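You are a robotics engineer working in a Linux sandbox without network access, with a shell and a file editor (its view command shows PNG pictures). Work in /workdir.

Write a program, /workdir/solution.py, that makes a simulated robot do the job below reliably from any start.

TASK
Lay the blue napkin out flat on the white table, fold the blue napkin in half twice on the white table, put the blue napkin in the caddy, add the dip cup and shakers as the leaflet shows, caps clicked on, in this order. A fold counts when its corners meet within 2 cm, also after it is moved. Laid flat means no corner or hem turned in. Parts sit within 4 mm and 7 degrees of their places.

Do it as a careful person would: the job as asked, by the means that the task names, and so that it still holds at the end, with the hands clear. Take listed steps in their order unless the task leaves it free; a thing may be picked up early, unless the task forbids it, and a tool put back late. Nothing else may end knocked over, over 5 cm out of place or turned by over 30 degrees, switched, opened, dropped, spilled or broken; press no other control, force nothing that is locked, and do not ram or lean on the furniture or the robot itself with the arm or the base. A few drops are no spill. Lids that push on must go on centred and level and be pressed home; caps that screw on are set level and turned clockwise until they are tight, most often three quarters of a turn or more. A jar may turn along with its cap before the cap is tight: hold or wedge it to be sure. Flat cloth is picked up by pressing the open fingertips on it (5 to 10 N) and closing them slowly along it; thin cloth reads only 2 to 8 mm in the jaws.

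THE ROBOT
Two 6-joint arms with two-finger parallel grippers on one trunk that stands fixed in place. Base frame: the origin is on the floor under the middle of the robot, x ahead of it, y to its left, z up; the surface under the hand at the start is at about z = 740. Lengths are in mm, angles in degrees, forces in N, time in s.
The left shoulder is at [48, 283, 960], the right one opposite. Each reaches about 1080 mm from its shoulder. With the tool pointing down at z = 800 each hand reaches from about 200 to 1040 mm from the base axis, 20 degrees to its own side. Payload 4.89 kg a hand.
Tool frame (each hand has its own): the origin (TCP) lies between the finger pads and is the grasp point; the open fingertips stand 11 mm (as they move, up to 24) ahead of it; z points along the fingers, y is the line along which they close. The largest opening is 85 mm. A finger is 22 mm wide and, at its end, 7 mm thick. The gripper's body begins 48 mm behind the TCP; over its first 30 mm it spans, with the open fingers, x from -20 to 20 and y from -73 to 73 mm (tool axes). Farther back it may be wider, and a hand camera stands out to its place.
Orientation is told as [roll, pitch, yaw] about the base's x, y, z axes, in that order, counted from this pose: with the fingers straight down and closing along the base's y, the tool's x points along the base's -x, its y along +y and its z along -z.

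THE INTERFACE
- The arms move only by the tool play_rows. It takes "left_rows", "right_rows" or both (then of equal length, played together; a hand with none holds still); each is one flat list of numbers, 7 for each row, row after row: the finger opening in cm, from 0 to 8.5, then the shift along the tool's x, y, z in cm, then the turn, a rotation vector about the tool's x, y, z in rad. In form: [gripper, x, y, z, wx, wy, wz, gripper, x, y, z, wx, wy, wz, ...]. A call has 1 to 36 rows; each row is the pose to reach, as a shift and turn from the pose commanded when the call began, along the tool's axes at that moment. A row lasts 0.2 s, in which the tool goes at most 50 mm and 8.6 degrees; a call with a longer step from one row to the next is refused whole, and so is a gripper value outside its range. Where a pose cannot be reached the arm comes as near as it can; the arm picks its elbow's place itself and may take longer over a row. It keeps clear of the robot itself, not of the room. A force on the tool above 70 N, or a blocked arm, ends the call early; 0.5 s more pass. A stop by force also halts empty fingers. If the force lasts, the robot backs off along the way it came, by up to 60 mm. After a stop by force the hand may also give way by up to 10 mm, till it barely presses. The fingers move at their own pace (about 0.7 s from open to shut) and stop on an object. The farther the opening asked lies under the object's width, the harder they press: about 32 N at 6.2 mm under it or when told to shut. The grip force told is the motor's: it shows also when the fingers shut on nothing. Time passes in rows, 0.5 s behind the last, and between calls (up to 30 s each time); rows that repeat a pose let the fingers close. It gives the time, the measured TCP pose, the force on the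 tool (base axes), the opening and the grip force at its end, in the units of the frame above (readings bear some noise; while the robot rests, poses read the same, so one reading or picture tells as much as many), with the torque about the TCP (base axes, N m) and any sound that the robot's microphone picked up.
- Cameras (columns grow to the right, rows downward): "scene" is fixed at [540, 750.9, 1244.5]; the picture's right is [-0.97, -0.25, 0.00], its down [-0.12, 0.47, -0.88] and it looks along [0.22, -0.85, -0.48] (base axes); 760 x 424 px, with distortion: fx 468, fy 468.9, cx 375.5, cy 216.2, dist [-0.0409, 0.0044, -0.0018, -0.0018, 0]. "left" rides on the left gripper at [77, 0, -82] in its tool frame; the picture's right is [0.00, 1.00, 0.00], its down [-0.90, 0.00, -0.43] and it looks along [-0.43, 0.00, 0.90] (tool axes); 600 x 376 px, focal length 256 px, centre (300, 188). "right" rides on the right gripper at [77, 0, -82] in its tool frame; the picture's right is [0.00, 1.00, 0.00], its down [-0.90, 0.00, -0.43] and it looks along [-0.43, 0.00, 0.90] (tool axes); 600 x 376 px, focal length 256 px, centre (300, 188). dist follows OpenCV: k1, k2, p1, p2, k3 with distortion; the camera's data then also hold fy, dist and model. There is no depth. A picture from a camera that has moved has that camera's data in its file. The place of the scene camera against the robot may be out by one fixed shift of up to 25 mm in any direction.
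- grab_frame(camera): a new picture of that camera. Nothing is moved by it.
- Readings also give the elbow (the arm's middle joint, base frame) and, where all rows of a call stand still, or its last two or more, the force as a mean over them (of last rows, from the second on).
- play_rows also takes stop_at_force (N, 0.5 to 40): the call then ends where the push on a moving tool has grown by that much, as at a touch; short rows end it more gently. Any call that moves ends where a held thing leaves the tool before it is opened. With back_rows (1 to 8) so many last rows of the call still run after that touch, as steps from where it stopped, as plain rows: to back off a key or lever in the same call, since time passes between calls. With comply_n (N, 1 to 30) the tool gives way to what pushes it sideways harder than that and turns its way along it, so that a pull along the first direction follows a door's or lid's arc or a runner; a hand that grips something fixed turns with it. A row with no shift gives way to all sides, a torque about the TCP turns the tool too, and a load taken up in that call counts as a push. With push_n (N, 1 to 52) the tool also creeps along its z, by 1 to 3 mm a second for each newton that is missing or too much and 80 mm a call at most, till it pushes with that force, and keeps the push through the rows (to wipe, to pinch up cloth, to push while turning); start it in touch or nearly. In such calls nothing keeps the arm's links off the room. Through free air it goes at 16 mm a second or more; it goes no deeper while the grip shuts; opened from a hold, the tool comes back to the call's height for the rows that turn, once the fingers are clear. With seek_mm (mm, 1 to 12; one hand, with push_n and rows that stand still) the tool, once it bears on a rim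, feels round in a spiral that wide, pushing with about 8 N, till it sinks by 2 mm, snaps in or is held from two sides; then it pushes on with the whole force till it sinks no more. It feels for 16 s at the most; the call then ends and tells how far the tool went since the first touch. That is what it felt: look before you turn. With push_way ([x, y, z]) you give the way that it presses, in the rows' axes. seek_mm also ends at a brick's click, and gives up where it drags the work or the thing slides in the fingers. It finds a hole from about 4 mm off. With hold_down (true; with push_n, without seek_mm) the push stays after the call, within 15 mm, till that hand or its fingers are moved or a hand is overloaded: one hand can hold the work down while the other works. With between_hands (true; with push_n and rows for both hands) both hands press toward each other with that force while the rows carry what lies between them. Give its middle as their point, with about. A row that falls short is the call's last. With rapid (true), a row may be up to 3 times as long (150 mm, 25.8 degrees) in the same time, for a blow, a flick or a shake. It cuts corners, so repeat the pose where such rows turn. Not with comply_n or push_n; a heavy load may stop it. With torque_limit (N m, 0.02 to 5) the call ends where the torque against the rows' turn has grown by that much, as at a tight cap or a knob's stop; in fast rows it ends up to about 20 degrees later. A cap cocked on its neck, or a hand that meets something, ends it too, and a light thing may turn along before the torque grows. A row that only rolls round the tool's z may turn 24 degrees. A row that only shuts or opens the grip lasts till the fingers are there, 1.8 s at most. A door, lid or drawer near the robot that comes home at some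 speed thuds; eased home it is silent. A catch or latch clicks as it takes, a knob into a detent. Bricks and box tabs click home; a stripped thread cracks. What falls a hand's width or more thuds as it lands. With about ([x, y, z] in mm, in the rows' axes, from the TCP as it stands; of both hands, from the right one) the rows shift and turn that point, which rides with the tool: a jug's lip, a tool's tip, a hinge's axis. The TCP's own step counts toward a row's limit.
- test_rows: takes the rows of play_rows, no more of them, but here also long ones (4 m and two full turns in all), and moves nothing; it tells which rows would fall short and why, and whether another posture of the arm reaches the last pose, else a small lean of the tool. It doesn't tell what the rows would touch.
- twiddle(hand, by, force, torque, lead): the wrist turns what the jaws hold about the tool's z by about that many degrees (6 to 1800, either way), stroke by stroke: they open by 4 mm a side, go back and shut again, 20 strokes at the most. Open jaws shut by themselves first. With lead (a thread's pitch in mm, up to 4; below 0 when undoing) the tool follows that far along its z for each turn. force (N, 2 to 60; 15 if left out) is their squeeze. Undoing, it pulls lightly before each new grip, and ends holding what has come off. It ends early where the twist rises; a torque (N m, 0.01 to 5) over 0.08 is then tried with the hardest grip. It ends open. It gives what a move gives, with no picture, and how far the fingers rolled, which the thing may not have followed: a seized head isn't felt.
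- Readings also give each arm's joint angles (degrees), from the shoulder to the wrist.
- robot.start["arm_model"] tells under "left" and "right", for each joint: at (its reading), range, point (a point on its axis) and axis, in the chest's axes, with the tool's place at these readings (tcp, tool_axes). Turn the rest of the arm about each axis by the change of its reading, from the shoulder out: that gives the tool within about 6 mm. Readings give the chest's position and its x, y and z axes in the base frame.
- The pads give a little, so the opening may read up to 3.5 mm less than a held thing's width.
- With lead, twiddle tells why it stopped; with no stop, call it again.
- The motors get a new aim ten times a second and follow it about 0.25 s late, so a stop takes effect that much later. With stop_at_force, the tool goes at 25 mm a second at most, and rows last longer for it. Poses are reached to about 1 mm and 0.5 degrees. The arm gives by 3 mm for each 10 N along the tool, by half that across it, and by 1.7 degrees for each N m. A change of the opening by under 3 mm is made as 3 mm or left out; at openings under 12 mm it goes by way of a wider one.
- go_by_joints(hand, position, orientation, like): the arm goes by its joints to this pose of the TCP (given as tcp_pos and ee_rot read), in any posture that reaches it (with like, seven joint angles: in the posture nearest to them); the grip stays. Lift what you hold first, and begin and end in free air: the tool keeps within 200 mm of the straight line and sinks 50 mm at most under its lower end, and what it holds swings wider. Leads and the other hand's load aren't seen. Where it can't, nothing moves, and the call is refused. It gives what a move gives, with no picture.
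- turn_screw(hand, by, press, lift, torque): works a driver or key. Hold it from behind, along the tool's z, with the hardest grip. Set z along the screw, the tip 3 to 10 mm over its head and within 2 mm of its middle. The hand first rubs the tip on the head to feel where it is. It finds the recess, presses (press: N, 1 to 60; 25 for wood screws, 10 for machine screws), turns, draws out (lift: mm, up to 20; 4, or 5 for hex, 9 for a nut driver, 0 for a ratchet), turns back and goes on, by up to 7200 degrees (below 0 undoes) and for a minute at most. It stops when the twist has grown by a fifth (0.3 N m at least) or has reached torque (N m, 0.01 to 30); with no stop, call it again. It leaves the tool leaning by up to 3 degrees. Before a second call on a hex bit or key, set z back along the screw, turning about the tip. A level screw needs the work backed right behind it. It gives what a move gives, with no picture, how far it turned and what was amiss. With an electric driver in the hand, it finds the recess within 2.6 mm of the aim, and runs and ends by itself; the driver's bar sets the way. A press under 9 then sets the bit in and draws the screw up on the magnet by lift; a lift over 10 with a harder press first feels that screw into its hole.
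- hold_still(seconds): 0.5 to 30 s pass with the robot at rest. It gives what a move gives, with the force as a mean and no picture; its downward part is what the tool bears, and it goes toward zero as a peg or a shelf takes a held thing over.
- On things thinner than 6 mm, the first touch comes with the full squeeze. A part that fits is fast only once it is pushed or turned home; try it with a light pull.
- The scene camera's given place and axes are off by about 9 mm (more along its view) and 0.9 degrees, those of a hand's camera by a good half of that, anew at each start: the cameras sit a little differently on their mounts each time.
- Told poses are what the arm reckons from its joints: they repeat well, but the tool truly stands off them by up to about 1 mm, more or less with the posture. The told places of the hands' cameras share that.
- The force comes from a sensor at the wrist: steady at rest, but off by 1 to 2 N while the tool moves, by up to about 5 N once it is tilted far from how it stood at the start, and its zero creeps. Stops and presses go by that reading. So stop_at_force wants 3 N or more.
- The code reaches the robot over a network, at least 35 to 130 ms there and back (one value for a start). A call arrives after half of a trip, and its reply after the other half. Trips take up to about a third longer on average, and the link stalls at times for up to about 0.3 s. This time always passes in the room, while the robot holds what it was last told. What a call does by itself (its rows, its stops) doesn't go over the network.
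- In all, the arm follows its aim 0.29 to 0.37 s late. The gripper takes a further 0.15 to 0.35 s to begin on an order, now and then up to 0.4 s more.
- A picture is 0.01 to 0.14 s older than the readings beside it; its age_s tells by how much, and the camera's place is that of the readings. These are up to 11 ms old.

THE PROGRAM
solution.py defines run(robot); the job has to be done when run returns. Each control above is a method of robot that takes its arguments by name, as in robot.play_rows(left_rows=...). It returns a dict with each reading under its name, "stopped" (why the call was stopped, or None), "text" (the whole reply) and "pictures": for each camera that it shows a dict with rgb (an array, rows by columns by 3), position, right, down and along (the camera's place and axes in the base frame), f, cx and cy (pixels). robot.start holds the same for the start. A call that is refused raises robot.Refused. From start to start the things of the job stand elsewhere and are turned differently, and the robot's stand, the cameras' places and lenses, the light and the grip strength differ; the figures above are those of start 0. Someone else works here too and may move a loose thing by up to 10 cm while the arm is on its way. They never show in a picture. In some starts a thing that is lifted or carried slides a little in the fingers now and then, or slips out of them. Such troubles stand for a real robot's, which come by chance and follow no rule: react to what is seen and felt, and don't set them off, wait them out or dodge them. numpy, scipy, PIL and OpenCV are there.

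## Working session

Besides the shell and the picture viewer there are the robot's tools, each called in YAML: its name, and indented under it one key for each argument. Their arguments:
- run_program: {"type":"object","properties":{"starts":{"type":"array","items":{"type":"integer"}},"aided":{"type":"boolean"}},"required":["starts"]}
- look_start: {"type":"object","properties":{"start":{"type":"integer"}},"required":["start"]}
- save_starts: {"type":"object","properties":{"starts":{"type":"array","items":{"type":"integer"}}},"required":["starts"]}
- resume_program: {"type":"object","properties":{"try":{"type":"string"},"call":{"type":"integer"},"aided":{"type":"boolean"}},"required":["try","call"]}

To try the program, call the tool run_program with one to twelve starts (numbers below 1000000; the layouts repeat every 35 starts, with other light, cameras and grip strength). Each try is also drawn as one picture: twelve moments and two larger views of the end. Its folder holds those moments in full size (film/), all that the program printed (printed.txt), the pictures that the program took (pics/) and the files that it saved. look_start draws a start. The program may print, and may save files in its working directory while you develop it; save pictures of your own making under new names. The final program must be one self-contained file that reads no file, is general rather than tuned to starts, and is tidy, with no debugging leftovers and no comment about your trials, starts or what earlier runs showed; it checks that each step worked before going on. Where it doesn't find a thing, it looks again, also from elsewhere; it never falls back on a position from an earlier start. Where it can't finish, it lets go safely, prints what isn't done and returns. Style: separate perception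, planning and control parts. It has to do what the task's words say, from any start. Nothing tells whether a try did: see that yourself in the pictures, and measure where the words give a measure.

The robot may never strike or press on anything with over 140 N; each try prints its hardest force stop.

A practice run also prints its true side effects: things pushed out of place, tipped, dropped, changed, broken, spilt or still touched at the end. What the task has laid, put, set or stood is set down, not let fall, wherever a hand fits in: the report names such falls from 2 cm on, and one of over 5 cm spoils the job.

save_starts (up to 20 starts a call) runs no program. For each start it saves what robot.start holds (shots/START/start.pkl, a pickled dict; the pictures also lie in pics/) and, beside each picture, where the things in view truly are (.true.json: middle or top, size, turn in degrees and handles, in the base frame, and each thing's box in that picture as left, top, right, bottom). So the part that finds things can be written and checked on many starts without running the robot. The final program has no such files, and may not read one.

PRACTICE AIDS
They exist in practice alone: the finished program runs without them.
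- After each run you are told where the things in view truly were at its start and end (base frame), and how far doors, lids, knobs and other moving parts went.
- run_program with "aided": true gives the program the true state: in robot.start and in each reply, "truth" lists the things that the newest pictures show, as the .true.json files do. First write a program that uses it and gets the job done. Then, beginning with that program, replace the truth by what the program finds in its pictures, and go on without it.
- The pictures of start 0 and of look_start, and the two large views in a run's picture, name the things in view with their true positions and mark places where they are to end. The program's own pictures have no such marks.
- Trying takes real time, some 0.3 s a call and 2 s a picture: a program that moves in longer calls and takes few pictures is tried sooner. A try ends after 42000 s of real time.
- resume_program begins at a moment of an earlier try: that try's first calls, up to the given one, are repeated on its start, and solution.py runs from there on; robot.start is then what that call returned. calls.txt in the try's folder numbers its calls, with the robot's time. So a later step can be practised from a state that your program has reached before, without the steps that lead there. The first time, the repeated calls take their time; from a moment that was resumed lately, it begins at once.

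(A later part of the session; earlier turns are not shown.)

```bash
cd /workdir && cat src/d_control.py
```

```text
# --------------------------------------------------------------------------------------
# Control
# --------------------------------------------------------------------------------------

def wavering(track):
    """Rows that stand quite still would each wait for the fingers, so they waver a little."""
    return [pose.but(xy=pose.xy + 0.02 * (row % 2)) for row, pose in enumerate(track)]


class Arms:
    """Moves the hands through poses given in the base frame."""

    def __init__(self, robot):
        self.robot = robot
        self.readings = dict(robot.start)
        self.opening = {hand: OPEN for hand in HANDS}
        self.snaps_heard = 0

    def pose(self, hand):
        position = vec(*self.readings[hand + "_tcp_pos"])
        rotation = Rotation.from_euler("xyz", self.readings[hand + "_ee_rot"], degrees=True)
        up = rotation.apply([0, 0, 1])
        tilt = unit(left_of(up[:2])) * np.degrees(np.arctan2(norm(up[:2]), up[2]))
        ahead = turn([*-tilt, 0]) @ rotation.apply([1, 0, 0])
        lowest = -180 - 30 * SIDE[hand]
        yaw = lowest + (bearing(ahead) - lowest) % 360
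        return Pose(position[:2], position[2], yaw, self.opening[hand], tilt)

    def width(self, hand):
        return self.readings[hand + "_grip_width"]

    def upward_force(self, hand):
        return self.readings[hand + "_wrist_force"][2]

    @staticmethod
    def rows(start, poses):
        axes, numbers = start.axes(), []
        for pose in poses:
            numbers += [np.clip(pose.opening, 0, OPEN) / 10,
                        *(pose.position() - start.position()) @ axes / 10,
                        *Rotation.from_matrix(axes.T @ pose.axes()).as_rotvec()]
        return [float(number) for number in numbers]

    def can_reach(self, poses):
        rows = {hand + "_rows": self.rows(self.pose(hand), [pose]) for hand, pose in poses.items()}
        try:
            return "every row is in reach" in self.robot.test_rows(**rows)["text"]
        except self.robot.Refused:
            return False

    def play(self, tracks, **options):
        """Play one pose per row and hand. Returns the last reply."""
        starts = {hand: self.pose(hand) for hand in tracks}
        for first in range(0, len(next(iter(tracks.values()))), 36):
            chunks = {hand: track[first:first + 36] for hand, track in tracks.items()}
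            rows = {hand + "_rows": self.rows(starts[hand], chunks[hand]) for hand in tracks}
            try:
                reply = self.robot.play_rows(**rows, **options)
            except self.robot.Refused as refusal:
                raise Setback(f"a move was refused ({refusal})")
            self.readings.update(reply)
            self.snaps_heard += "snap" in reply["text"]
            starts = {hand: chunk[-1] for hand, chunk in chunks.items()}
            self.opening.update({hand: pose.opening for hand, pose in starts.items()})
            if reply["stopped"]:
                break
        return reply

    def move(self, ways, step=45.0, **options):
        """Go through waypoints, the hands in step. Returns whether a touch ended the move."""
        tracks = {hand: [] for hand in ways}
        before = np.array([self.pose(hand).numbers() for hand in ways])
        for poses in zip(*ways.values()):
            after = np.array([made_reachable(h, p).numbers() for h, p in zip(ways, poses)])
            change = after - before
            turning = abs(change[:, 3]) + norm(change[:, 5:])
            count = int(max((norm(change[:, :3]) / step).max(), (turning / 8).max())) + 1
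            for numbers in np.linspace(before, after, count + 1)[1:]:
                for track, row in zip(tracks.values(), numbers):
                    track.append(Pose.from_numbers(row))
            before = after
        stopped = self.play(tracks, **options)["stopped"]
        if stopped and "as much as was asked" in stopped:
            return True
        if stopped:
            raise Setback(stopped)
        if any(norm(self.pose(h).position() - t[-1].position()) > 25 for h, t in tracks.items()):
            raise Setback("a hand fell short of its way")
        return False

    def go(self, hand, *way, **options):
        return self.move({hand: way}, **options)

    def go_exactly(self, hand, pose):
        for _ in range(3):
            if norm(self.pose(hand).position() - pose.position()) > 0.5:
                self.go(hand, pose)

    def travel(self, goals):
        """Go to the goals above everything that stands on the table."""
        ways = {}
        for hand, goal in goals.items():
            here = self.pose(hand)
            ways[hand] = [pose.but(z=max(pose.z, TRAVEL_Z)) for pose in (here, goal)] + [goal]
        self.move(ways)

    def rest(self, *hands):
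        goals = {h: REST[h] for h in hands or HANDS
                 if norm(self.pose(h).position() - REST[h].position()) > 20}
        if goals:
            self.travel(goals)

    def set_opening(self, hands, opening):
        self.play({hand: [self.pose(hand).but(opening=opening)] * 3 for hand in hands})

    def push(self, hand, force, **options):
        """Press along the fingers on the spot."""
        self.play({hand: [self.pose(hand)] * 6}, push_n=force, **options)


class Scene:
    """What is known of the table and the things on it, and the looks that keep it current."""

    def __init__(self, arms):
        self.arms = arms
        self.mounts = {hand: np.zeros(6) for hand in HANDS}
        self.caddy = self.table = self.napkin = None
        self.parts = []
        self.seated = []

    def look(self, hand, pose=None):
        if pose:
            self.arms.travel({hand: pose})
        picture = self.arms.robot.grab_frame(camera=hand)["pictures"][hand]
        return View(hand, picture, self.mounts[hand])

    def search_caddy(self):
        self.arms.rest("left")
        for y in (-340, -220, -460, -80):
            view = self.look("right", viewing_pose(vec(690, y), 420, 5))
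            caddy = find_caddy(view)
            fit = caddy and fit_caddy([view], caddy, self.mounts, ["right"])
            if fit:
                return fit[0], view
        raise GiveUp("the caddy was not found")

    def calibrate(self):
        """Find the caddy and the table's front, and each camera's true place on its hand."""
        for _ in range(3):
            caddy, first = self.search_caddy()
            middle = caddy.middle
            near = [first] + [self.look("right", viewing_pose(middle, *how))
                              for how in ((330, 8, 70), (290, 35, 0), (330, 8, -70), (360, 0, -125))]
            self.arms.rest("right")
            far = [self.look("left", Pose(middle + (dx, dy), z, yaw)) for dx, dy, z, yaw in
                   ((-220, 170, 980, -35), (-90, 220, 1000, -115), (-90, 190, 900, -70))]
            fit = fit_caddy(near + far, caddy, self.mounts, HANDS)
            if fit:
                self.caddy, self.mounts = fit
                near_side = self.caddy.middle[0] - CADDY_HALF[0]
                front = find_table_edge(near, (near_side - 200, middle[1] - 250),
                                        (near_side - 22, middle[1] + 250), 0)
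                if front:
                    self.table = Table(front, None, self.caddy.middle[1] + CADDY_HALF[1] + 250)
                    return
        raise GiveUp("the caddy and the table's edge could not be measured")

    def see_caddy(self):
        """Measure the caddy's place anew from close by. Returns the view."""
        for _ in range(3):
            view = self.look("right", viewing_pose(self.caddy.to_base((50, 0)), 270, 12))
            fit = fit_caddy([view], self.caddy, self.mounts)
            if fit and norm(fit[0].middle - self.caddy.middle) < 25:
                self.caddy = fit[0]
                return view
            self.caddy = self.search_caddy()[0]
        raise Setback("the caddy could not be measured")

    def napkin_area(self, y):
        return Area((self.table.front - 50, y - 420), (self.table.front + 540, y + 420))

    def see_napkin(self, z=TABLE_Z + 2):
        """Look at the napkin where it was last known, then along the whole table."""
        table = self.table
        places = [self.napkin.middle[1]] if self.napkin else []
        places += [table.work_y, table.work_y + 300, self.caddy.middle[1]]
        while places:
            y = places.pop(0)
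            hand = nearer_hand(vec(0, y))
            self.arms.rest(OTHER[hand])
            views = [self.look(hand, viewing_pose(vec(table.front + depth, y), 340, slant))
                     for depth, slant in ((100, 5), (290, 0))]
            self.napkin = find_napkin(views, self.napkin_area(y), z)
            if self.napkin and abs(self.napkin.middle[1] - y) > 130 and len(places) < 6:
                places = [self.napkin.middle[1]] + [y] * (len(places) + 1)
            elif self.napkin:
                self.arms.rest(hand)
                return self.napkin
        raise GiveUp("the napkin was not found on the table")

    def see_folded(self, middle, z):
        """Look straight down on each corner of the twice folded napkin."""
        hand = nearer_hand(middle - (0, 60))
        self.arms.rest(OTHER[hand])
        views = [self.look(hand, viewing_pose(middle + 100 * heading(angle), 290, 0))
                 for angle in (135, 225, 315, 45)]
        self.napkin = find_napkin(views, self.napkin_area(middle[1]), z)
        return self.napkin or self.see_napkin()

    def scan(self, hand, ys, nudge):
        self.arms.rest(OTHER[hand])
        depths = (130, 240, 350)
        return [self.look(hand, Pose(vec(self.table.front + depth, y) + nudge, 915))
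                for k, y in enumerate(ys) for depth in (depths[::-1] if k % 2 else depths)]

    def see_parts(self, everywhere=True):
        """Find the parts that aren't seated yet. Returns whether all of them were found."""
        table = self.table
        wanted = list(KINDS)
        for part in self.seated:
            wanted.remove(part.kind)
        sweeps = [("left", (150, 430), (0, 0)), ("left", (290, -10), (-45, 0))]
        if everywhere:
            sweeps += [("right", (-170, -480), (-45, 0)), ("left", (520, 220), (40, 0))]
        views = []
        for hand, asides, nudge in sweeps:
            views += self.scan(hand, table.work_y + vec(*asides), vec(*nudge))
            if table.left_end is None:
                table.left_end = find_table_edge(views, table.spot(20, 400), table.spot(450, 800), 1)
            ys = [view.position[1] for view in views]
            top = min(max(ys) + 250, table.left_end or np.inf)
            area = Area((table.front, min(ys) - 220), (table.front + 520, top))
            bare = ~table.is_by_leaflet(area.cells)
            if self.napkin:
                bare &= self.napkin.distance(area.cells) > 0
            found = find_parts(views, area, bare, wanted)
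            if len(found) == len(wanted) and table.left_end:
                break
        if table.left_end is None:
            raise GiveUp("the table's left end was not found")
        self.parts = self.seated + found
        return len(found) == len(wanted)


class PartHandling:
    """Picks up, carries, sets down and seats the cup, the shakers and the caps."""

    def __init__(self, arms, scene):
        self.arms, self.scene = arms, scene

    def holding_pose(self, part, xy, foot, yaw, opening=ON_PART):
        return Pose(xy, foot + GRIP_HEIGHT[part.kind], yaw, opening)

    def pick(self, hand, part, yaw):
        arms = self.arms
        arms.rest(OTHER[hand])
        for back in (0, 25):
            above = Pose(part.xy - back * heading(yaw), max(part.top + 62, 860), yaw)
            xy = pinpoint(self.scene.look(hand, above), part, 14)
            if xy is not None:
                break
        else:
            raise Setback(f"the {part.kind} is no longer where it was seen")
        part.xy = xy
        grip = self.holding_pose(part, xy, part.foot, yaw, AROUND_PART)
        arms.go(hand, grip.but(z=max(part.top, TABLE_Z + 70) + FINGERTIP + 10))
        if arms.go(hand, grip, stop_at_force=8):
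            raise Setback(f"the fingers met something beside the {part.kind}")
        arms.go_exactly(hand, grip)
        arms.set_opening([hand], ON_PART)
        self.check_hold(hand, part)

    def check_hold(self, hand, part):
        if not 36 < self.arms.width(hand) < 42.5:
            raise Setback(f"the {part.kind} is not in the fingers")

    def carry(self, hand, part, goal, yaw, foot):
        points, heights = plan_carry(self.scene, part, hand, goal, yaw)
        heights = np.append(heights[:-3], np.maximum(heights[-3:], foot))
        way = [self.holding_pose(part, xy, z, yaw) for xy, z in zip(points, heights)]
        above = self.holding_pose(part, goal, foot, yaw)
        self.arms.go(hand, *way, above, step=30)
        self.check_hold(hand, part)
        return above

    def let_go(self, hand):
        self.arms.set_opening([hand], AROUND_PART - 4)
        here = self.arms.pose(hand)
        self.arms.go(hand, here.but(z=max(here.z + 30, TRAVEL_Z)))

    def shift(self, hand, part, plan_spot):
        """Stand the part elsewhere on the table."""
        yaw = plan_grip_yaw(self.scene, part)
        if yaw is None:
            raise Setback(f"there is no room to grip the {part.kind}")
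        goal = plan_spot(self.scene, part, yaw)
        self.pick(hand, part, yaw)
        self.set_down(hand, part, goal, yaw)

    def set_down(self, hand, part, goal, yaw):
        above = self.carry(hand, part, goal, yaw, TABLE_Z + 13)
        self.arms.go(hand, above.raised(-15), stop_at_force=4)
        self.let_go(hand)
        part.xy, part.foot = goal, TABLE_Z

    def bring_near(self, part):
        """Stand the part in the table's middle, unless the right hand can take it where it is."""
        roomy = finger_room(self.scene, part, part.xy, SEATING_YAW) > 8
        if not (roomy and can_pick("right", part.xy)):
            self.shift("left" if can_pick("left", part.xy) else "right", part, plan_relay)

    def insert(self, part, xy, rim, seat):
        """Lower the part past the rim on to its seat, feeling for the way in if it catches."""
        arms = self.arms
        self.pick("right", part, SEATING_YAW)
        above = self.carry("right", part, xy, SEATING_YAW, rim + 9)
        arms.go_exactly("right", above)

        def gap():
            return arms.pose("right").z - GRIP_HEIGHT[part.kind] - seat

        if arms.go("right", above.raised(seat - rim - 14), stop_at_force=4) and gap() > 3.5:
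            arms.push("right", 10, seek_mm=5)
        part.xy = xy
        if not -4 < gap() < 0.6 * (rim - seat):
            arms.go("right", arms.pose("right").but(z=above.z))
            self.set_down("right", part, plan_relay(self.scene, part, SEATING_YAW), SEATING_YAW)
            raise Setback(f"the {part.kind} did not go in")
        self.let_go("right")
        part.foot = seat

    def see_at(self, kind, xy, foot):
        """The exact place of such a part, if it sits at this spot and height."""
        for back in (0, 30):
            above = Pose(xy - back * heading(SEATING_YAW), foot + HEIGHT[kind] + 70, SEATING_YAW)
            seen = pinpoint(self.scene.look("right", above), Part(kind, xy, foot), 8)
            if seen is not None and norm(seen - xy) < 4:
                return seen
        return None

    def press_cap(self, xy):
        """Press the cap home with the shut fingertips."""
        above = Pose(xy, CAP_FOOT + HEIGHT[CAP] + FINGERTIP + 14, SEATING_YAW, 0)
        self.arms.go("right", *[above.raised(20)] * 4, above)
        self.arms.go("right", above.raised(-20), stop_at_force=5)
        self.arms.push("right", 52)
        self.arms.play({"right": [self.arms.pose("right").raised(up) for up in (20, 40, 60)]})

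    def recover(self):
        """After a setback: set down what a hand still holds, and lift the hands clear."""
        for hand in HANDS:
            here = self.arms.pose(hand)
            if here.opening <= ON_PART < self.arms.width(hand) - 2:
                self.arms.go(hand, here.but(z=TABLE_Z + FINGERTIP), stop_at_force=4)
            if here.z < TRAVEL_Z - 5:
                self.let_go(hand)


class ClothHandling:
    """Pinches, spreads, folds and carries the napkin."""

    def __init__(self, arms, scene):
        self.arms, self.scene = arms, scene
        self.pinched_in_vain = []

    def holds(self, hand):
        return self.arms.opening[hand] == 0 and self.arms.width(hand) > 0.4

    def touch_down(self, poses, force):
        """Go to the poses, then sink until every hand presses on the cloth."""
        arms = self.arms
        arms.travel({hand: pose.raised(60) for hand, pose in poses.items()})
        arms.move({hand: [pose.raised(10), pose] for hand, pose in poses.items()})
        for _ in range(10):
            arms.play({hand: wavering([arms.pose(hand)] * 5) for hand in poses}, push_n=force)
            if all(arms.upward_force(hand) > 0.75 * force for hand in poses):
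                return
        raise Setback("the fingers did not come to rest on the cloth")

    def shut(self, hands, **options):
        """Shut the fingers slowly, and check that they hold cloth."""
        poses = {hand: self.arms.pose(hand) for hand in hands}
        shares = np.maximum(np.arange(8, -3, -1) / 9, 0)
        self.arms.play({hand: wavering([pose.but(opening=pose.opening * share) for share in shares])
                        for hand, pose in poses.items()}, **options)
        missed = [hand for hand in hands if not self.holds(hand)]
        if missed:
            self.pinched_in_vain += [poses[hand].xy for hand in missed]
            raise Setback(f"the {missed[0]} hand pinched no cloth")

    def pinch(self, poses, force=7):
        self.touch_down(poses, force)
        self.shut(poses, push_n=force)
        self.arms.move({hand: [self.arms.pose(hand).raised(12)] for hand in poses})

    def let_go(self, hands, opening=PINCH_WIDTH):
        self.arms.set_opening(hands, opening)
        self.arms.move({hand: [self.arms.pose(hand).raised(90)] for hand in hands})

    def follow(self, hand, way, yaw=0.0, **options):
        """Carry the cloth through (xy, z) points."""
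        self.arms.go(hand, *[Pose(xy, z, yaw, 0) for xy, z in way], **options)

    def sweep(self, way, span, yaws, **options):
        """Carry the cloth, the hands `span` apart, through (middle, z, skew, lean) points."""
        self.arms.move({hand: [Pose(xy + SIDE[hand] * span / 2 * heading(90 + skew), z,
                                    yaws[hand] + skew, 0, (0.0, lean)) for xy, z, skew, lean in way]
                        for hand in HANDS}, **options)

    def span(self):
        return self.arms.pose("left").xy - self.arms.pose("right").xy

    def lift_and_square(self, clear, height, turn_with_cloth=True):
        """Lift straight to `clear`, then bring the hands side by side. Returns their yaws."""
        here = {hand: self.arms.pose(hand) for hand in HANDS}
        middle, span = (here["left"].xy + here["right"].xy) / 2, self.span()
        askew = bearing(span) - 90
        yaws = {hand: here[hand].yaw - askew if turn_with_cloth else 0.0 for hand in HANDS}
        goal = self.scene.table.spot(60)
        ways = {hand: [here[hand].but(z=clear)] for hand in HANDS}
        for share, hand in itertools.product((0.25, 0.5, 0.75, 1), HANDS):
            xy = (middle + share * (goal - middle)
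                  + SIDE[hand] * norm(span) / 2 * heading(90 + askew * (1 - share)))
            ways[hand].append(Pose(xy, clear + np.sqrt(share) * (height - clear),
                                   here[hand].yaw + share * (yaws[hand] - here[hand].yaw), 0,
                                   (1 - share) * here[hand].tilt))
        self.arms.move(ways, step=40)
        return yaws

    def draw_on_to_table(self, span, yaws, depth):
        """Let the cloth hang in front of the table, then draw it flat over the table's edge."""
        table = self.scene.table
        way = [(-64, 1070), (-64, 900), (-4, 810), (96, 790), (depth - 15, 775), (depth, 769)]
        self.sweep([(table.spot(x), z, 0, 0) for x, z in way], span, yaws, step=38)
        self.let_go(HANDS, 26)

    def pull_taut(self, yaws, most):
        """Move the hands apart until the cloth between them pulls. Returns their distance."""
        left, right = (self.arms.pose(hand) for hand in HANDS)
        if norm(self.span()) < most - 6:
            self.sweep([((left.xy + right.xy) / 2, left.z, 0, 0)], most, yaws, stop_at_force=3)
        return norm(self.span())

    def lay_by_hem(self, pinches):
        self.pinch(pinches)
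        yaws = self.lift_and_square(900, 1105)
        span = self.pull_taut(yaws, NAPKIN_SIDE - 2 * HEM_INSET)
        self.draw_on_to_table(span - 2, yaws, NAPKIN_MARGIN + NAPKIN_SIDE - 24)

    def wipe(self, ways):
        """Press lightly on the cloth with each hand, all along its way."""
        arms = self.arms
        self.touch_down({hand: way[0] for hand, way in ways.items()}, 4)
        arms.play({hand: wavering([pose.but(z=arms.pose(hand).z) for pose in way[1:] + way[-1:] * 3])
                   for hand, way in ways.items()}, push_n=4)
        arms.move({hand: [arms.pose(hand).raised(60)] for hand in ways})

    def pinch_sharp_tip(self, hand):
        napkin = self.scene.napkin
        merit = 8 * napkin.sharpness() - napkin.outline @ vec(0.3, 0.2 * SIDE[hand])
        pinch = plan_tip_pinch(self.scene, hand, merit, self.pinched_in_vain[-2:])
        if pinch is None:
            return False
        self.pinch({hand: pinch})
        return True

    def heap_in_middle(self, hand):
        """Lift the held cloth off whatever it lies on and lower it in the middle of the table."""
        table, here = self.scene.table, self.arms.pose(hand)
        middle = table.spot(170, -60)
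        self.follow(hand, [(here.xy, max(here.z, 950)), ((here.xy + middle) / 2, 1180),
                           (middle, 1180), (middle, 950), (middle + (0, 60), 790)])
        self.let_go([hand])
        self.scene.napkin = None

    def pinch_top_layer(self, hand):
        pinch = plan_top_pinch(self.scene, hand, self.pinched_in_vain[-2:])
        if pinch:
            self.pinch({hand: pinch}, force=5)
        return pinch is not None

    def bring_to_middle(self, unfolding=False):
        """Heap the napkin in the table's middle. Held by its top layer, a folded one falls open."""
        first = nearer_hand(self.scene.napkin.middle - (0, self.scene.table.work_y - 100))
        grips = (self.pinch_sharp_tip, self.pinch_top_layer)
        for grip, hand in itertools.product(grips[::-1] if unfolding else grips, (first, OTHER[first])):
            if grip(hand):
                return self.heap_in_middle(hand)
        raise GiveUp("the napkin lies out of the hands' reach")

    def drag_out(self):
        """Let the napkin hang from the left hand, then drag it out. Returns where it is held."""
        scene, table = self.scene, self.scene.table
        self.follow("left", [(scene.napkin.middle, 950), (table.spot(216, 100), 1205),
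                             (table.spot(156, -200), 1205), (table.spot(156), 990),
                             (table.spot(156, 160), 820), (table.spot(156, 240), 785)])
        views = [scene.look("right", viewing_pose(table.spot(depth, -70), 330, slant))
                 for depth, slant in ((110, 5), (250, 12))]
        scene.napkin = find_napkin(views, scene.napkin_area(table.work_y))
        if not (scene.napkin and self.holds("left")):
            raise Setback("the napkin was lost while it was dragged out")
        return self.arms.pose("left").xy

    def pinch_best(self, hand, merit):
        pinch = plan_tip_pinch(self.scene, hand, merit)
        if pinch is None:
            raise Setback("no corner of the napkin can be got at")
        self.pinch({hand: pinch})

    def shake_out(self):
        """Drag the napkin out by a corner, take a side corner too, and lay it."""
        arms, scene = self.arms, self.scene
        if not self.pinch_sharp_tip("left"):
            return self.bring_to_middle()
        held = self.drag_out()
        reach = norm(scene.napkin.outline - held)
        if reach.max() < NAPKIN_SIDE - 15:
            # So short a trail isn't held by a corner, but its end, which hung lowest, is one.
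            self.let_go(["left"])
            arms.rest("right")
            self.pinch_best("left", reach + 4 * scene.napkin.sharpness())
            held = self.drag_out()
        self.pinch_best("right", side_corner_merit(scene.napkin, held))
        yaws = self.lift_and_square(900, 1090, turn_with_cloth=False)
        self.draw_on_to_table(self.pull_taut(yaws, 450) - 4, yaws, NAPKIN_SIDE - 15)

    def fold(self, depth, skew=0):
        """Lift the napkin by a crease's ends, so that it hangs doubled, and draw it on to the table."""
        yaws = self.lift_and_square(945, 945)
        way = [(-44, 945, 0), (-54, 850, 0), (-4, 810, 0), (76, 795, 0), (depth - 40, 780, 0.8), (depth, 772, 1)]
        self.sweep([(self.scene.table.spot(x), z, share * skew, 0) for x, z, share in way],
                   norm(self.span()) + 1, yaws, step=35)
        self.let_go(HANDS, 32)

    def fold_first(self):
        self.pinch(plan_first_fold(self.scene.napkin))
        self.fold(235, V["skew"] * SIDE[crease_hand(self.scene.table)])

    def fold_second(self):
        self.pinch(plan_second_fold(self.scene.napkin, crease_hand(self.scene.table)), V["force"])
        self.fold(200)

    def take_at_edge(self, grips):
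        """Take by its faces the cloth that overhangs the table's edge."""
        arms = self.arms
        arms.travel({hand: grip.backed_off(30).raised(70) for hand, grip in grips.items()})
        arms.move({hand: [grip.backed_off(30)] for hand, grip in grips.items()})
        if arms.move({hand: [grip] for hand, grip in grips.items()}, stop_at_force=6):
            raise Setback("the fingers met something at the table's edge")
        self.shut(grips)

    def lay_in_tray(self):
        grips = plan_edge_grips(self.scene.napkin, self.scene.table)
        self.take_at_edge(grips)
        self.arms.move(plan_stowing(self.scene.caddy, grips), step=30)
        self.let_go(HANDS, 26)

    def recover(self):
        """After a setback: put down the cloth that is still held, and lift the hands clear."""
        arms = self.arms
        aloft = [hand for hand in HANDS if self.holds(hand) and arms.pose(hand).z > PINCH_Z + 25]
        for hand in HANDS:
            if hand not in aloft[:1] and arms.pose(hand).opening < OPEN:
                self.let_go([hand])
                arms.rest(hand)
        if aloft:
            self.heap_in_middle(aloft[0])
        arms.rest()
```

```bash
cd /workdir && cat src/b_perception.py
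```

```text
# --------------------------------------------------------------------------------------
# Perception
# --------------------------------------------------------------------------------------

OPEN_FINGER = np.array([(0, 376), (0, 335), (110, 285), (162, 222), (222, 222), (222, 305),
                        (170, 376)])


class Area:
    """A level grid; its rows run along x and its columns along y."""

    def __init__(self, low, high, step=1.0):
        self.low, self.step = vec(*low), step
        axes = [np.arange(a, b, step) for a, b in zip(low, high)]
        self.cells = np.stack(np.meshgrid(*axes, indexing="ij"), -1)

    def place(self, index):
        return self.low + np.asarray(index, float) * self.step

    def read(self, image, xy):
        index = (xy - self.low) / self.step
        return map_coordinates(image, [index[..., 0], index[..., 1]], order=1)


class View:
    """A hand camera's picture. The mount (shift, turn) corrects the camera's told pose."""

    def __init__(self, hand, picture, mount):
        self.hand = hand
        self.rgb = white_balanced(picture["rgb"].astype(np.float32))
        self.grey = self.rgb.mean(2)
        self.focal = picture["f"]
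        self.centre = vec(picture["cx"], picture["cy"])
        self.told_position = vec(*picture["position"])
        self.told_axes = np.array([picture[k] for k in ("right", "down", "along")], float).T
        self.clear = np.zeros(self.grey.shape, np.float32)
        self.clear[3:-24, 3:-3] = 1
        mirrored = OPEN_FINGER * [-1, 1] + [self.grey.shape[1], 0]
        cv2.fillPoly(self.clear, [OPEN_FINGER, mirrored], 0)
        self.remount(mount)

    def remount(self, mount):
        self.position = self.told_position + self.told_axes @ mount[:3]
        self.axes = self.told_axes @ turn(mount[3:])

    def project(self, points):
        local = (points - self.position) @ self.axes
        return self.centre + self.focal * local[..., :2] / np.maximum(local[..., 2:], 1)

    def from_above(self, area, z):
        """The picture laid on the area at height z, and how well each cell is seen (0: not)."""
        pixels = self.project(at_height(area.cells, z)).astype(np.float32)
        rgb = cv2.remap(self.rgb, pixels, None, cv2.INTER_CUBIC, borderMode=cv2.BORDER_REPLICATE)
        seen = cv2.remap(self.clear, pixels, None, cv2.INTER_NEAREST)
        height = self.position[2] - z
        distance = np.hypot(norm(area.cells - self.position[:2]), height)
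        return np.maximum(rgb, 0), seen * (200 * height / distance ** 2) ** 4


def read_picture(image, pixels):
    return map_coordinates(image, [pixels[..., 1], pixels[..., 0]], order=1)


def blur(image, sigma):
    return cv2.GaussianBlur(image.astype(np.float32), (0, 0), sigma)


def disc(diameter):
    return cv2.getStructuringElement(cv2.MORPH_ELLIPSE, (diameter, diameter))


def brightness(rgb):
    return np.log(rgb.mean(2) + 15)


def blueness(rgb):
    return (rgb[..., 2] - rgb[..., 0]) / (rgb.sum(2) + 30)


def greenness(rgb):
    return (2 * rgb[..., 1] - rgb[..., 0] - rgb[..., 2]) / (rgb.sum(2) + 30)


def white_balanced(rgb):
    """The picture with its bright, nearly colourless parts (the table) made grey."""
    pale = (abs(blueness(rgb)) < 0.08) & (rgb.mean(2) >= np.median(rgb.mean(2)))
    tint = np.median(rgb[pale], 0) if pale.sum() > 2000 else np.ones(3, np.float32)
    return rgb * (tint.mean() / tint)


def edge_field(image, area, faint):
    """The direction of the image's slope, fading out where it is under `faint` per mm."""
    slope = np.stack(np.gradient(blur(image, max(0.7, 0.6 / area.step)), area.step), -1)
    return slope / np.sqrt((slope ** 2).sum(-1, keepdims=True) + faint ** 2)


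def pattern_mean(image, area, offsets, weights):
    """For each cell, the weighted mean of the image at the given offsets from it."""
    offsets = offsets / area.step
    reach = int(abs(offsets).max()) + 2
    kernel = np.zeros((2 * reach + 1, 2 * reach + 1), np.float32)
    for corner in itertools.product((0, 1), repeat=2):
        index = np.floor(offsets).astype(int) + corner
        share = np.prod(1 - abs(offsets - index), axis=1)
        np.add.at(kernel, tuple((index + reach).T), share * weights / len(offsets))
    return cv2.filter2D(image.astype(np.float32), -1, kernel)


def contour_match(field, area, offsets, normals):
    """For each cell, how well the edges follow a contour set there (-1 to 1)."""
    return sum(pattern_mean(field[..., k], area, offsets, normals[:, k]) for k in (0, 1))


RING = heading(np.arange(0, 360, 3.0))


def ring_match(field, area, radius):
    return contour_match(field, area, RING * radius, RING)


def ring_mean(image, area, radius, weights=1.0):
    return pattern_mean(image, area, RING * radius, weights)


def caddy_contour(caddy, per_side):
    """Points along the caddy's four sides, with their outward normals."""
    along = np.linspace(-0.9, 0.9, per_side)[:, None]
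    normals = heading(np.arange(4) * 90.0)
    local = np.vstack([(n + along * left_of(n)) * CADDY_HALF for n in normals])
    normals = np.repeat(heading(np.arange(4) * 90.0 + caddy.angle), per_side, 0)
    return caddy.to_base(local), normals


def find_caddy(view):
    """The caddy's rough place, as the dark rectangle of its size; None if it isn't in view."""
    area = Area(view.position[:2] - (350, 500), view.position[:2] + (450, 500), 4.0)
    rgb, seen = view.from_above(area, CADDY_TOP - 5)
    field = edge_field(brightness(rgb), area, 0.02) * (seen > 0)[..., None]
    found, best = None, 0.55
    for angle in range(-88, 90, 4):
        score = contour_match(field, area, *caddy_contour(Caddy(vec(0, 0), angle), 60))
        if score.max() > best:
            best = score.max()
            found = Caddy(area.place(np.unravel_index(score.argmax(), score.shape)), angle)
    return found


def caddy_silhouette(view, caddy):
    xy, normals = caddy_contour(caddy, 30)
    faces_camera = ((view.position[:2] - xy) * normals).sum(1) > 0
    return at_height(xy, np.where(faces_camera, TABLE_Z, CADDY_TOP)), at_height(normals, 0.0)


def trace_caddy(view, caddy, reach):
    """Dark-to-bright edges within `reach` pixels of the caddy's expected silhouette."""
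    points, normals = caddy_silhouette(view, caddy)
    pixels = view.project(points)
    along = unit(view.project(points + np.cross(normals, [0, 0, 1])) - pixels)
    across = left_of(along)
    across *= np.sign(((view.project(points + normals) - pixels) * across).sum(1))[:, None]
    steps = np.arange(-reach, reach + 0.1, 0.25)
    line = pixels[:, None] + steps[:, None] * across[:, None]
    grey = blur(view.grey, 0.6)
    profile = np.mean([read_picture(grey, line + k * along[:, None]) for k in (-1, 0, 1)], 0)
    rise = profile[:, 4:] - profile[:, :-4]
    peak, height = rise.argmax(1), rise.max(1)
    weight = np.maximum(rise - 0.6 * height[:, None], 0)
    weight *= abs(np.arange(rise.shape[1]) - peak[:, None]) < 7
    offset = (weight * steps[2:-2]).sum(1) / (weight.sum(1) + 1e-9)
    visible = read_picture(view.clear, line).min(1) > 0.9
    good = visible & (height > 6) & (peak > 0) & (peak < rise.shape[1] - 1)
    return good, (pixels + offset[:, None] * across)[good], across[good], visible.sum()


def fit_caddy(views, caddy, mounts, calibrate=()):
    """Fit the caddy's place, and the mounts of the hands in `calibrate`, to its silhouettes.

    Returns the caddy and the mounts, or None if too little of the silhouettes agrees.
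    """
    def unpack(x):
        fitted = {**mounts, **dict(zip(calibrate, x[4:].reshape(-1, 6)))}
        for view in views:
            view.remount(fitted[view.hand])
        return Caddy(x[:2], x[2]), fitted

    def misfit(x, edges):
        model, _ = unpack(x)
        gaps = [((view.project(caddy_silhouette(view, model)[0][good]) - found) * across).sum(1)
                for view, (good, found, across, _) in zip(views, edges)]
        return np.concatenate([np.concatenate(gaps) + x[3], x[3:] * stiffness])

    stiffness = np.concatenate([[1.0]] + [[0.1] * 3 + [1.0] * 3] * len(calibrate))
    x = np.concatenate([caddy.middle, [caddy.angle, 0]] + [mounts[hand] for hand in calibrate])
    for reach in (16, 10, 5, 3, 2):
        edges = [trace_caddy(view, unpack(x)[0], reach) for view in views]
        x = least_squares(misfit, x, loss="cauchy", f_scale=reach / 6, args=(edges,)).x
    agreeing = (abs(misfit(x, edges)) < 1).sum()
    if agreeing < max(0.6 * sum(edge[3] for edge in edges), 35 * len(views)):
        return None
    return unpack(x)


def find_table_edge(views, low, high, axis):
    """Where the innermost long straight edge crosses `axis` (0: the front, 1: the left end)."""
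    area = Area(low, high)
    total, weight = 0, 0
    for view in views:
        rgb, seen = view.from_above(area, TABLE_Z)
        seen = cv2.erode((seen > 0).astype(np.uint8), disc(9))
        slope = edge_field(brightness(rgb), area, 0.01)[..., axis]
        total = total + (slope * seen).sum(1 - axis)
        weight = weight + seen.sum(1 - axis)
    strength = abs(total) / np.maximum(weight, 120)
    peaks = np.flatnonzero((strength == maximum_filter1d(strength, 9)) & (strength > 0.6))
    if len(peaks) == 0:
        return None
    return low[axis] + (peaks[0] if axis else peaks[-1])


def hole_crown(light, area):
    """How clearly each cell is the middle one of a cap's nine holes."""
    spots = blur(light, 1.8 / area.step) - blur(light, 0.7 / area.step)

    def shifted(offset):
        move = np.hstack([np.eye(2), -offset[::-1, None] / area.step])
        return cv2.warpAffine(spots, move, spots.shape[::-1])

    crown = np.array([shifted(7.8 * way) for way in heading(np.arange(48) * 7.5)])
    best = 0
    for phase in range(6):
        holes = np.sort(np.concatenate([crown[phase::6], spots[None]]), 0)
        between = np.maximum(crown[(phase + 3) % 6::6].mean(0), 0)
        best = np.maximum(best, (holes[1] - between) / (abs(holes[4:]).mean(0) + 0.012))
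    return best


def part_score(view, area, kind, foot):
    """How much each cell looks like the middle of such an upright part, and how well it's seen."""
    top = foot + HEIGHT[kind]
    rgb, seen = view.from_above(area, top)
    light, green = brightness(rgb), greenness(rgb)
    darkness = ring_mean(light, area, 34) - ring_mean(light, area, 12)
    if kind == CUP:
        edges = edge_field(green, area, 0.015)
        score = (ring_match(edges, area, 16.8) - ring_match(edges, area, 20.0)) / 1.5
    elif kind == SALT:
        edges = edge_field(light, area, 0.012)
        score = ring_match(edges, area, 11.8) - 0.7 * ring_match(edges, area, 14.5).clip(max=0)
        score *= np.clip(4 - darkness / 0.28, 0, 1) / 1.3
    elif kind == PEPPER:
        edges = edge_field(brightness(view.from_above(area, top - 12)[0]), area, 0.03)
        score = ring_match(edges, area, 19.5) * np.clip(darkness / 0.5 - 0.7, 0, 1) / 0.85
    else:
        score = hole_crown(light, area) / 0.5
    if kind != CUP:
        score *= np.clip(2 - ring_mean(green, area, 17) / 0.025, 0, 1)
    score *= np.clip(2 - abs(ring_mean(blueness(rgb), area, 8)) / 0.08, 0, 1)
    return score, seen * cv2.erode((seen > 0).astype(np.uint8), disc(2 * int(14 / area.step) + 1))


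def part_map(views, area, kind, foot):
    scores, weights = zip(*(part_score(view, area, kind, foot) for view in views))
    scores = np.array([blur(cv2.dilate(score, disc(5)), 1.0) for score in scores])
    return (scores * weights).sum(0) / (np.sum(weights, 0) + 1e-4)


def find_parts(views, area, bare, kinds):
    """The best matches for the wanted kinds, among upright parts on the area's bare cells."""
    maps = {kind: part_map(views, area, kind, TABLE_Z) * bare for kind in HEIGHT}
    wanted, parts = list(kinds), []
    while wanted:
        kind = max(maps, key=lambda k: maps[k].max())
        if maps[kind].max() < 0.66:
            break
        xy = area.place(np.unravel_index(maps[kind].argmax(), maps[kind].shape))
        if kind in wanted:
            wanted.remove(kind)
            parts.append(Part(kind, xy))
        for score in maps.values():
            score[norm(area.cells - xy) < 1.7 * PART_RADIUS] = 0
        if kind not in wanted:
            maps[kind][:] = 0
    return parts


def pinpoint(view, part, within):
    """The part's exact place in a close view, or None if it isn't near where it should be."""
    area = Area(part.xy - within - 40, part.xy + within + 40, 0.5)
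    score, seen = part_score(view, area, part.kind, part.foot)
    score *= (seen > 0) & (norm(area.cells - part.xy) < within)
    if score.max() < 0.7:
        return None
    near = norm(area.cells - area.place(np.unravel_index(score.argmax(), score.shape))) < 3
    return np.average(area.cells[near], 0, np.maximum(score[near] - 0.7 * score.max(), 0))


@dataclass
class HemMark:
    """Where the hem would lie if it were flat, the way out there, and how far it falls short."""

    place: np.ndarray
    outward: np.ndarray
    short: float


class Napkin:
    """The napkin's footprint on the table."""

    def __init__(self, area, mask, light):
        self.area, self.light = area, light
        contour = max(cv2.findContours(mask, cv2.RETR_EXTERNAL, cv2.CHAIN_APPROX_NONE)[0],
                      key=cv2.contourArea)
        self.outline = area.place(contour[:, 0, ::-1])
        if cv2.contourArea(self.outline.astype(np.float32), True) < 0:
            self.outline = self.outline[::-1]
        self.cover = cv2.contourArea(contour) / NAPKIN_SIDE ** 2
        outside = cv2.drawContours(np.ones_like(mask), [contour], 0, 0, cv2.FILLED)
        self.gap = cv2.distanceTransform(outside, cv2.DIST_L2, 3)
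        middle, size, angle = cv2.minAreaRect(self.outline.astype(np.float32))
        quarter_turns = round(angle / 90)
        self.middle = vec(*middle)
        self.size = vec(*size)[::-1] if quarter_turns % 2 else vec(*size)
        self.ahead = heading(angle - 90 * quarter_turns)
        self.left = left_of(self.ahead)

    def distance(self, xy):
        inside = np.clip(xy, self.area.cells[0, 0], self.area.cells[-1, -1])
        return self.area.read(self.gap, inside) + norm(xy - inside)

    def corners(self):
        """Near right, far right, far left, near left."""
        ways = [a * self.ahead + b * self.left for a, b in ((-1, -1), (1, -1), (1, 1), (-1, 1))]
        return np.array([self.outline[np.argmax(self.outline @ way)] for way in ways])

    def sides(self):
        corners = self.corners()
        return norm(np.roll(corners, -1, 0) - corners)

    def edge_point(self, near, outward):
        """Where the outline crosses the line through `near`, on its `outward` side."""
        offsets = self.outline - near
        crossing = offsets[(abs(offsets @ left_of(outward)) < 6) & (abs(offsets @ outward) < 60)]
        return near + outward * np.quantile(crossing @ outward, 0.7) if len(crossing) else near

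    def chords(self, sideways, shares):
        """The ends of lines across the napkin, from left to right or from far to near."""
        near_right, far_right, far_left, near_left = self.corners()
        hems = (((near_left, far_left), (near_right, far_right)) if sideways
                else ((far_right, far_left), (near_right, near_left)))
        chords = []
        for share in shares:
            start, end = (a + share * (b - a) for a, b in hems)
            outward = unit(start - end)
            chords.append((self.edge_point(start, outward), self.edge_point(end, -outward)))
        return np.array(chords)

    def middle_stripe(self, chords):
        """Where the pattern's middle stripe crosses these chords."""
        guess = max(chords, key=lambda chord: norm(chord[1] - chord[0])).mean(0)
        crossings = []
        for start, end in chords:
            along = unit(end - start)
            steps = np.arange((start - guess) @ along + 12, (end - guess) @ along - 12)
            middle = start + along * ((guess - start) @ along)
            strip = middle + steps[:, None, None] * along + np.arange(-8, 9)[:, None] * left_of(along)
            profile = self.area.read(self.light, strip).mean(1) + 10
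            profile = profile / uniform_filter1d(profile, int(STRIPE_PITCH)) - 1
            crossings.append((middle, along, profile @ np.exp(2j * np.pi * steps / STRIPE_PITCH)))
        common = sum(wave for _, _, wave in crossings)
        return np.array([middle + along * STRIPE_PITCH / (2 * np.pi)
                         * (np.angle(common) + np.angle(wave / common))
                         for middle, along, wave in crossings])

    def middle_line(self, chords):
        """The cloth's middle on these chords: it runs along one side of the middle stripe."""
        stripe = self.middle_stripe(chords)
        to_start, to_end = np.quantile(norm(chords - stripe[:, None]), 0.7, axis=0)
        aside = np.clip((to_end - to_start) / 2, -STRIPE_HALF_WIDTH, STRIPE_HALF_WIDTH)
        return stripe + aside * unit(chords[:, 1] - chords[:, 0])

    def crease_ends(self, sideways):
        """The ends of the line that halves the sideways or the other chords, with the ways out."""
        chords = self.chords(sideways, np.linspace(0.12, 0.88, 6))
        line = self.middle_line(chords)
        if self.cover < 0.6:
            # Layers that are shifted against each other share the error if the outline is halved.
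            uncurled = norm(chords[:, 1] - chords[:, 0]) > NAPKIN_SIDE
            line[uncurled] = chords[uncurled].mean(1)
        along = unit(line[3:].mean(0) - line[:3].mean(0))
        half = self.size[0 if sideways else 1] / 2
        return [(self.edge_point(line.mean(0) + half * way, way), way) for way in (along, -along)]

    def hem_marks(self):
        """Marks along the far, near, left and right hem of an open napkin, and at its corners."""
        hems = []
        for sideways, shares in ((False, (0.05, 0.15, 0.38, 0.62, 0.85, 0.95)),
                                 (True, (0.15, 0.38, 0.62, 0.85))):
            chords = self.chords(sideways, shares)
            middles = self.middle_line(chords)
            hems += [[HemMark(middle + unit(end - middle) * NAPKIN_SIDE / 2, unit(end - middle),
                              NAPKIN_SIDE / 2 - norm(end - middle))
                      for end, middle in zip(ends, middles)] for ends in chords.swapaxes(0, 1)]
        far, near, left, right = hems
        corners = []
        for end, side in ((far[0], right[-1]), (far[-1], left[-1]), (near[0], right[0]), (near[-1], left[0])):
            place = end.place + side.outward * ((side.place - end.place) @ side.outward)
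            outward = unit(end.outward + side.outward)
            corners.append(HemMark(place, outward, ((place - self.outline) @ outward).min() - 3))
        return far + near + left + right + corners

    def inward(self, tip):
        return unit(self.outline[norm(self.outline - tip) < 30].mean(0) - tip)

    def sharpness(self):
        """How far each outline point stands out from its neighbours: about 11 at a corner."""
        smooth = uniform_filter1d(self.outline, 55, axis=0, mode="wrap")
        inward = left_of(unit(np.roll(smooth, -1, 0) - np.roll(smooth, 1, 0)))
        return ((smooth - self.outline) * inward).sum(1)

    def fills_rectangle(self, length, width, slack):
        return (np.all(abs(self.size - (length, width)) < slack)
                and self.cover * NAPKIN_SIDE ** 2 > (length - slack) * (width - slack))

    def is_open(self):
        """Whether it lies spread out, if maybe with curled hems."""
        return (self.cover > 0.86 and self.sides().min() > NAPKIN_SIDE - 50
                and self.size.max() < NAPKIN_SIDE + 25)

    def follows_pattern(self, start, end):
        """How well the check pattern just inside this edge is lined up with it (-1 to 1)."""
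        along = unit(end - start)
        strip = (start + np.arange(15, norm(end - start) - 15)[:, None, None] * along
                 + np.arange(8, 45)[:, None] * left_of(along))
        dx, dy = np.gradient(blur(self.area.read(self.light, strip), 1.2))
        slope = dx + 1j * dy
        return (np.cos(4 * np.angle(slope)) * abs(slope) ** 2).sum() / (abs(slope) ** 2).sum()

    def hems(self):
        """Long straight edges that run with the pattern, as (start, end), anticlockwise."""
        simple = cv2.approxPolyDP(self.outline.astype(np.float32), 2.5, True)[:, 0].astype(float)
        hems = []
        for first, count in itertools.product(range(len(simple)), range(1, len(simple) - 1)):
            chain = simple[(first + np.arange(count + 1)) % len(simple)]
            start, end = chain[0], chain[-1]
            bow = abs((chain - start) @ left_of(unit(end - start))).max()
            if 245 < norm(end - start) < NAPKIN_SIDE + 15 and bow < 18:
                hems.append((start, end))
        return [hem for hem in hems if self.follows_pattern(*hem) > 0.45]


def find_napkin(views, area, z=TABLE_Z + 2):
    """The largest blue patch that all the views agree on, or None."""
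    pictures, weights = map(np.array, zip(*(view.from_above(area, z) for view in views)))
    blue = np.array([blur(blueness(rgb), 1.0) for rgb in pictures])
    blue = np.where(weights > 0, blue, np.inf).min(0)
    blue[np.isinf(blue)] = 0
    core = cv2.morphologyEx((blue > 0.13).astype(np.uint8), cv2.MORPH_CLOSE, disc(15))
    core = cv2.morphologyEx(core, cv2.MORPH_OPEN, disc(5))
    if core.sum() < 4000:
        return None
    mask = core | (cv2.dilate(core, disc(11)) & (blue > 0.065))
    mask = cv2.morphologyEx(mask, cv2.MORPH_OPEN, disc(3))
    light = np.take_along_axis(pictures[..., 0], weights.argmax(0)[None], 0)[0]
    return Napkin(area, mask, light)
```

```bash
cd /workdir && cat dev/cyc.py dev/fs.py dev/sum.py dev/res.sh dev/show.sh dev/j10.py dev/ed.py; ls; ls dev; ls tries 2>/dev/null | tail -5
```

```text
import json,glob,sys,numpy as np
def records(prefixes):
  for f in sorted(sum((glob.glob('/workdir/runs/%s_start*/cycles.jsonl'%p) for p in prefixes),[])):
    for i,l in enumerate(open(f)):
        R=json.loads(l); R['dir']=f.rsplit('/',1)[0]; R['name']=f.split('/')[-2][1:3]+'_'+f.split('/')[-2][9:]+'.%d'%i
        if 'F1' in R:
            K0=np.array(R['flat']['K']); c=K0.mean(0); side=R['side']
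            # F1: far half below. F2: the half on the right (far hand left) or left (far hand right) ... is turned to the far side and lies below
            idx=lambda bot,low:[k for k in range(4) if (K0[k,0]>c[0])==bot and ((K0[k,1]-c[1])*side<0)==low][0]
            order=[idx(False,True),idx(True,True),idx(True,False),idx(False,False)]; R['order']=order
            K=np.array(R['F1']['K']); a=np.array(R['F1']['ahead']); l=np.array([-a[1],a[0]])
            R['f1']=[[-(K[t]-K[b])[:2]@a,side*(K[t]-K[b])[:2]@l] for t,b in((order[0],order[1]),(order[3],order[2]))]
            R['g1']=max(np.linalg.norm(K[order[0]]-K[order[1]]),np.linalg.norm(K[order[3]]-K[order[2]]))
            for st in('F2','T'):
                if st in R:
                    K=np.array(R[st]['K'])[order]; R['g'+st]=np.linalg.norm(K[:,None]-K[None],axis=-1).max(); R['q'+st]=(K[:3]-K[3])[:,:2]*(1,-side); R['z'+st]=K[:,2]-740
        yield R
if __name__=='__main__':
  f=lambda v:'(%3.0f,%3.0f)'%tuple(v)
  for R in records(sys.argv[1:]):
    s='%-8s '%R['name']+' '.join(str(v).replace(' ','') for k,v in R['V'].items())
    if 'F1' in R:
        s+=' t%d F1<%2.0f>%s%s %dx%d'%(R['tflat'],R['g1'],*map(f,R['f1']),*R['F1']['size'])
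        for st in('F2','T'):
            if st in R: s+=' |%s<%2.0f>'%(st,R['g'+st])+(''.join(map(f,R['q'+st]))+' %dx%d'%tuple(R[st]['size']) if R['g'+st]<60 else '')
    print(s,*R.get('w2',[]),'/',*R.get('wT',[]),R.get('err',''))
# sheet of states: fs.py PREFIXES STAGES [names]
exec(open('dev/off.py').read())
sys.path.insert(0,'dev'); from cyc import records
rows=[]
for R in records(sys.argv[1].split(',')):
    if sys.argv[3:] and not any(n in R['name'] for n in sys.argv[3:]): continue
    for k in sys.argv[2].split(','):
        if k not in R: continue
        call=R[k]['call']; G=grabs(R['dir']); call=max(g for g in G if g<=call); z={'flat':742,'F1':744,'F2':746,'T':751}[k]
        s=scene_at(R['dir'],call,z,1 if k=='T' else 2); n=s.napkin
        half=vec(*{'flat':(190,190),'F1':(120,190)}.get(k,(120,120)))
        s.area=Area(n.middle-half,n.middle+half,0.8); im=picture(s,z)
        for j,q in enumerate(np.array(R[k]['K'])[R.get('order',[0,1,2,3])]):
            p=(vec(*q[:2])-s.area.low)/.8; cv2.circle(im,(int(p[1]),int(p[0])),2,[(0,0,255),(0,160,255),(0,255,0),(255,0,255)][j],-1)
        im=im[::-1,::-1].copy(); cv2.putText(im,'%s %s %.0f'%(R['name'],k,R.get('g'+k,R.get('g1',0))),(4,16),0,0.55,(0,0,255),2); rows.append(im)
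H=max(i.shape[0] for i in rows); lines=[[]]
for i in rows:
    if sum(j.shape[1] for j in lines[-1])+i.shape[1]>1900: lines.append([])
    lines[-1].append(cv2.copyMakeBorder(i,0,H-i.shape[0],0,0,0))
lines=[np.hstack(l) for l in lines]; W=max(l.shape[1] for l in lines)
cv2.imwrite('dev/a.jpg',np.vstack([cv2.copyMakeBorder(l,0,0,0,W-l.shape[1],0) for l in lines]),[1,85])
import sys,glob,re
for d in sorted(glob.glob('runs/%s_*'%sys.argv[1])):
    L=open(d+'/log.txt').read().split('\n'); o=[]
    for a,b in zip(L,L[1:]):
        if 'variant' in a: o.append('v'+a.split('variant')[1].strip())
        if 'leant' in a: o.append('LEANT')
        if '>>' in a and 'done:' not in a and 'fell short' not in a: o.append('{'+a.split('>> ')[1].replace('trying again: ','')[:44]+'}')
        if ' wipe ' in a: o.append('w')
        m=re.search(r'(shake_out|lay_by_hem|fold_first|fold_second|lay_in_tray|heap_in_middle)$',a)
        if m:
            k={'shake_out':'S','lay_by_hem':'H','fold_first':'F1','fold_second':'F2','lay_in_tray':'T','heap_in_middle':'heap'}[m.group(1)]
            c=re.search(r'cover (\S+)',b); n=re.search(r'near \[(.*?)\] max (\d+)',b)
            x=''
            if n and k=='F1': x='<%s>'%max(map(int,n.group(1).split(',')))
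            if n and k in('F2','T'): x='<%s>'%n.group(2)
            o.append('%s@%s'%(k,b.split()[1][1:])+(':%s'%c.group(1)[1:4] if c else '')+x)
    print(d[9:],' '.join(o).replace('w w','ww').replace('w w','ww'),L[-2].split(']')[0])
#!/bin/bash
# usage: res.sh run_folder experiment.py : builds a solution that resumes with that run's calibration
cd /workdir
python3 - "$1" > /tmp/state.py <<'P'
import sys,re
L=open('runs/'+sys.argv[1]+'/log.txt').read().split('\n')
l=[l for l in L if 'calibrate' in l][0].split('calibrate ')[1].replace('np.float64','').replace('array','np.array')
c,rest=l.split(' Table('); t,m=rest.split(' {',1)
le=[l for l in L if 'see_parts' in l][0].split()[5]
print('''
def resumed(robot):
    job=Job(robot); s=job.scene; s.caddy=%s; s.table=Table(%s; s.mounts={%s; s.table.left_end=%s
    for h in HANDS:
        w=robot.start[h+'_grip_width']; job.arms.opening[h]=min(w,OPEN) if robot.start[h+'_finger_force']<5 else (0 if w<20 else ON_PART)
    return job
'''%(c,t,m,le))
P
dev/build.sh /tmp/state.py "${@:2}"
#!/bin/bash
cd /workdir; r=$(ls -d runs/0* | tail -1); cut -c1-220 $r/log.txt | sed 's/sides.*cover/cover/; s/array//g; s/TRUE open//'; python3 dev/mont.py dev/a.jpg ${1:-4} ${2:-0.62} $r/x_*.jpg
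def _K(): return np.array(_S['truth']['blue napkin'][0]['own_corners']).astype(int)
def shot(job,name,c):
    p=job.arms.robot.grab_frame(camera=c)['pictures'][c]['rgb'][:,:,::-1]
    cv2.imwrite('x_%s.jpg'%name,cv2.resize(p,(600,376)))
    log(name,[job.arms.width(h) for h in HANDS],_K().tolist())
def top(name):
    f=sorted(x for x in _os.listdir('.') if x.startswith('nap_'))[-1]; cv2.imwrite('x_%s.jpg'%name,cv2.resize(cv2.copyMakeBorder(cv2.imread(f),0,0,107,107,0),(600,376)))
def custom(robot):
    job=resumed(robot); s=job.scene; c=job.cloth; arms=job.arms; V.update(PAR)
    if PAR.get('F2'):
        s.see_napkin(744); c.fold_second(); s.see_folded(s.table.spot(140),746); top('a')
        c.wipe({'right':plan_turn_about(s.napkin,s.table)})
    s.see_napkin(746); top('b')
    grips=plan_edge_grips(s.napkin,s.table); c.take_at_edge(grips); shot(job,'c','left')
    W=plan_stowing(s.caddy,grips); log([np.array(p.tilt).round().tolist() for p in W['left']])
    for k,(i,j,cam) in enumerate(((0,3,'scene'),(3,6,'scene'),(6,9,'left'))):
        arms.move({h:w[i:j] for h,w in W.items()},step=30); shot(job,'d%d'%k,cam)
    shot(job,'e','right'); c.let_go(HANDS,26)
    s.see_folded(s.caddy.to_base(TRAY_MIDDLE),TRAY_FLOOR+6); top('f')
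import sys
def sub(f,a,b,n=1):
    p='/workdir/'+f; s=open(p).read()
    assert s.count(a)>=1,(f,a[:60])
    assert n!=1 or s.count(a)==1,('many',f,a[:60])
    open(p,'w').write(s.replace(a,b))
def between(f,a,b,new):
    p='/workdir/'+f; s=open(p).read(); i=s.index(a); j=s.index(b,i+1) if b else len(s)
    open(p,'w').write(s[:i]+new+s[j:])
A,B,C,D,J='src/a_head.py','src/b_perception.py','src/c_planning.py','src/d_control.py','src/e_job.py'
__pycache__
dev
pics
runs
shots
solution.py
src
start0
a.jpg
b.jpg
build.sh
cal.py
cor.py
cyc.py
e1.py
e2.py
e3.py
e4.py
e5.py
e6.py
e7.py
ed.py
f1.py
f10.py
f11.py
f12.py
f2.py
f3.py
f4.py
f5.py
f6.py
f7.py
f8.py
f9.py
fake.py
fs.py
g1.py
h1.py
hs.py
i1.py
i2.py
i3.py
i4.py
j1.py
j10.py
j2.py
j3.py
j4.py
j5.py
j6.py
j7.py
j8.py
j9.py
leaf.py
leaf2.py
lg.sh
lib.py
m1.py
m2.py
mont.py
mounts.pkl
off.py
pic.py
reg.py
res.sh
sheet.py
sheet_left_0.jpg
sheet_left_1.jpg
sheet_left_2.jpg
sheet_right_0.jpg
sheet_right_1.jpg
sheet_right_2.jpg
sheet_scene_0.jpg
sheet_scene_1.jpg
sheet_scene_2.jpg
show.sh
sm.py
src_033
src_047
src_050
src_051
sum.py
t.py
t1.py
t2.py
t3.py
t4.py
t5.py
top.py
tt.py
v1.py
v2.py
v3.py
v4.py
v5.py
v6.py
wrap.py
```

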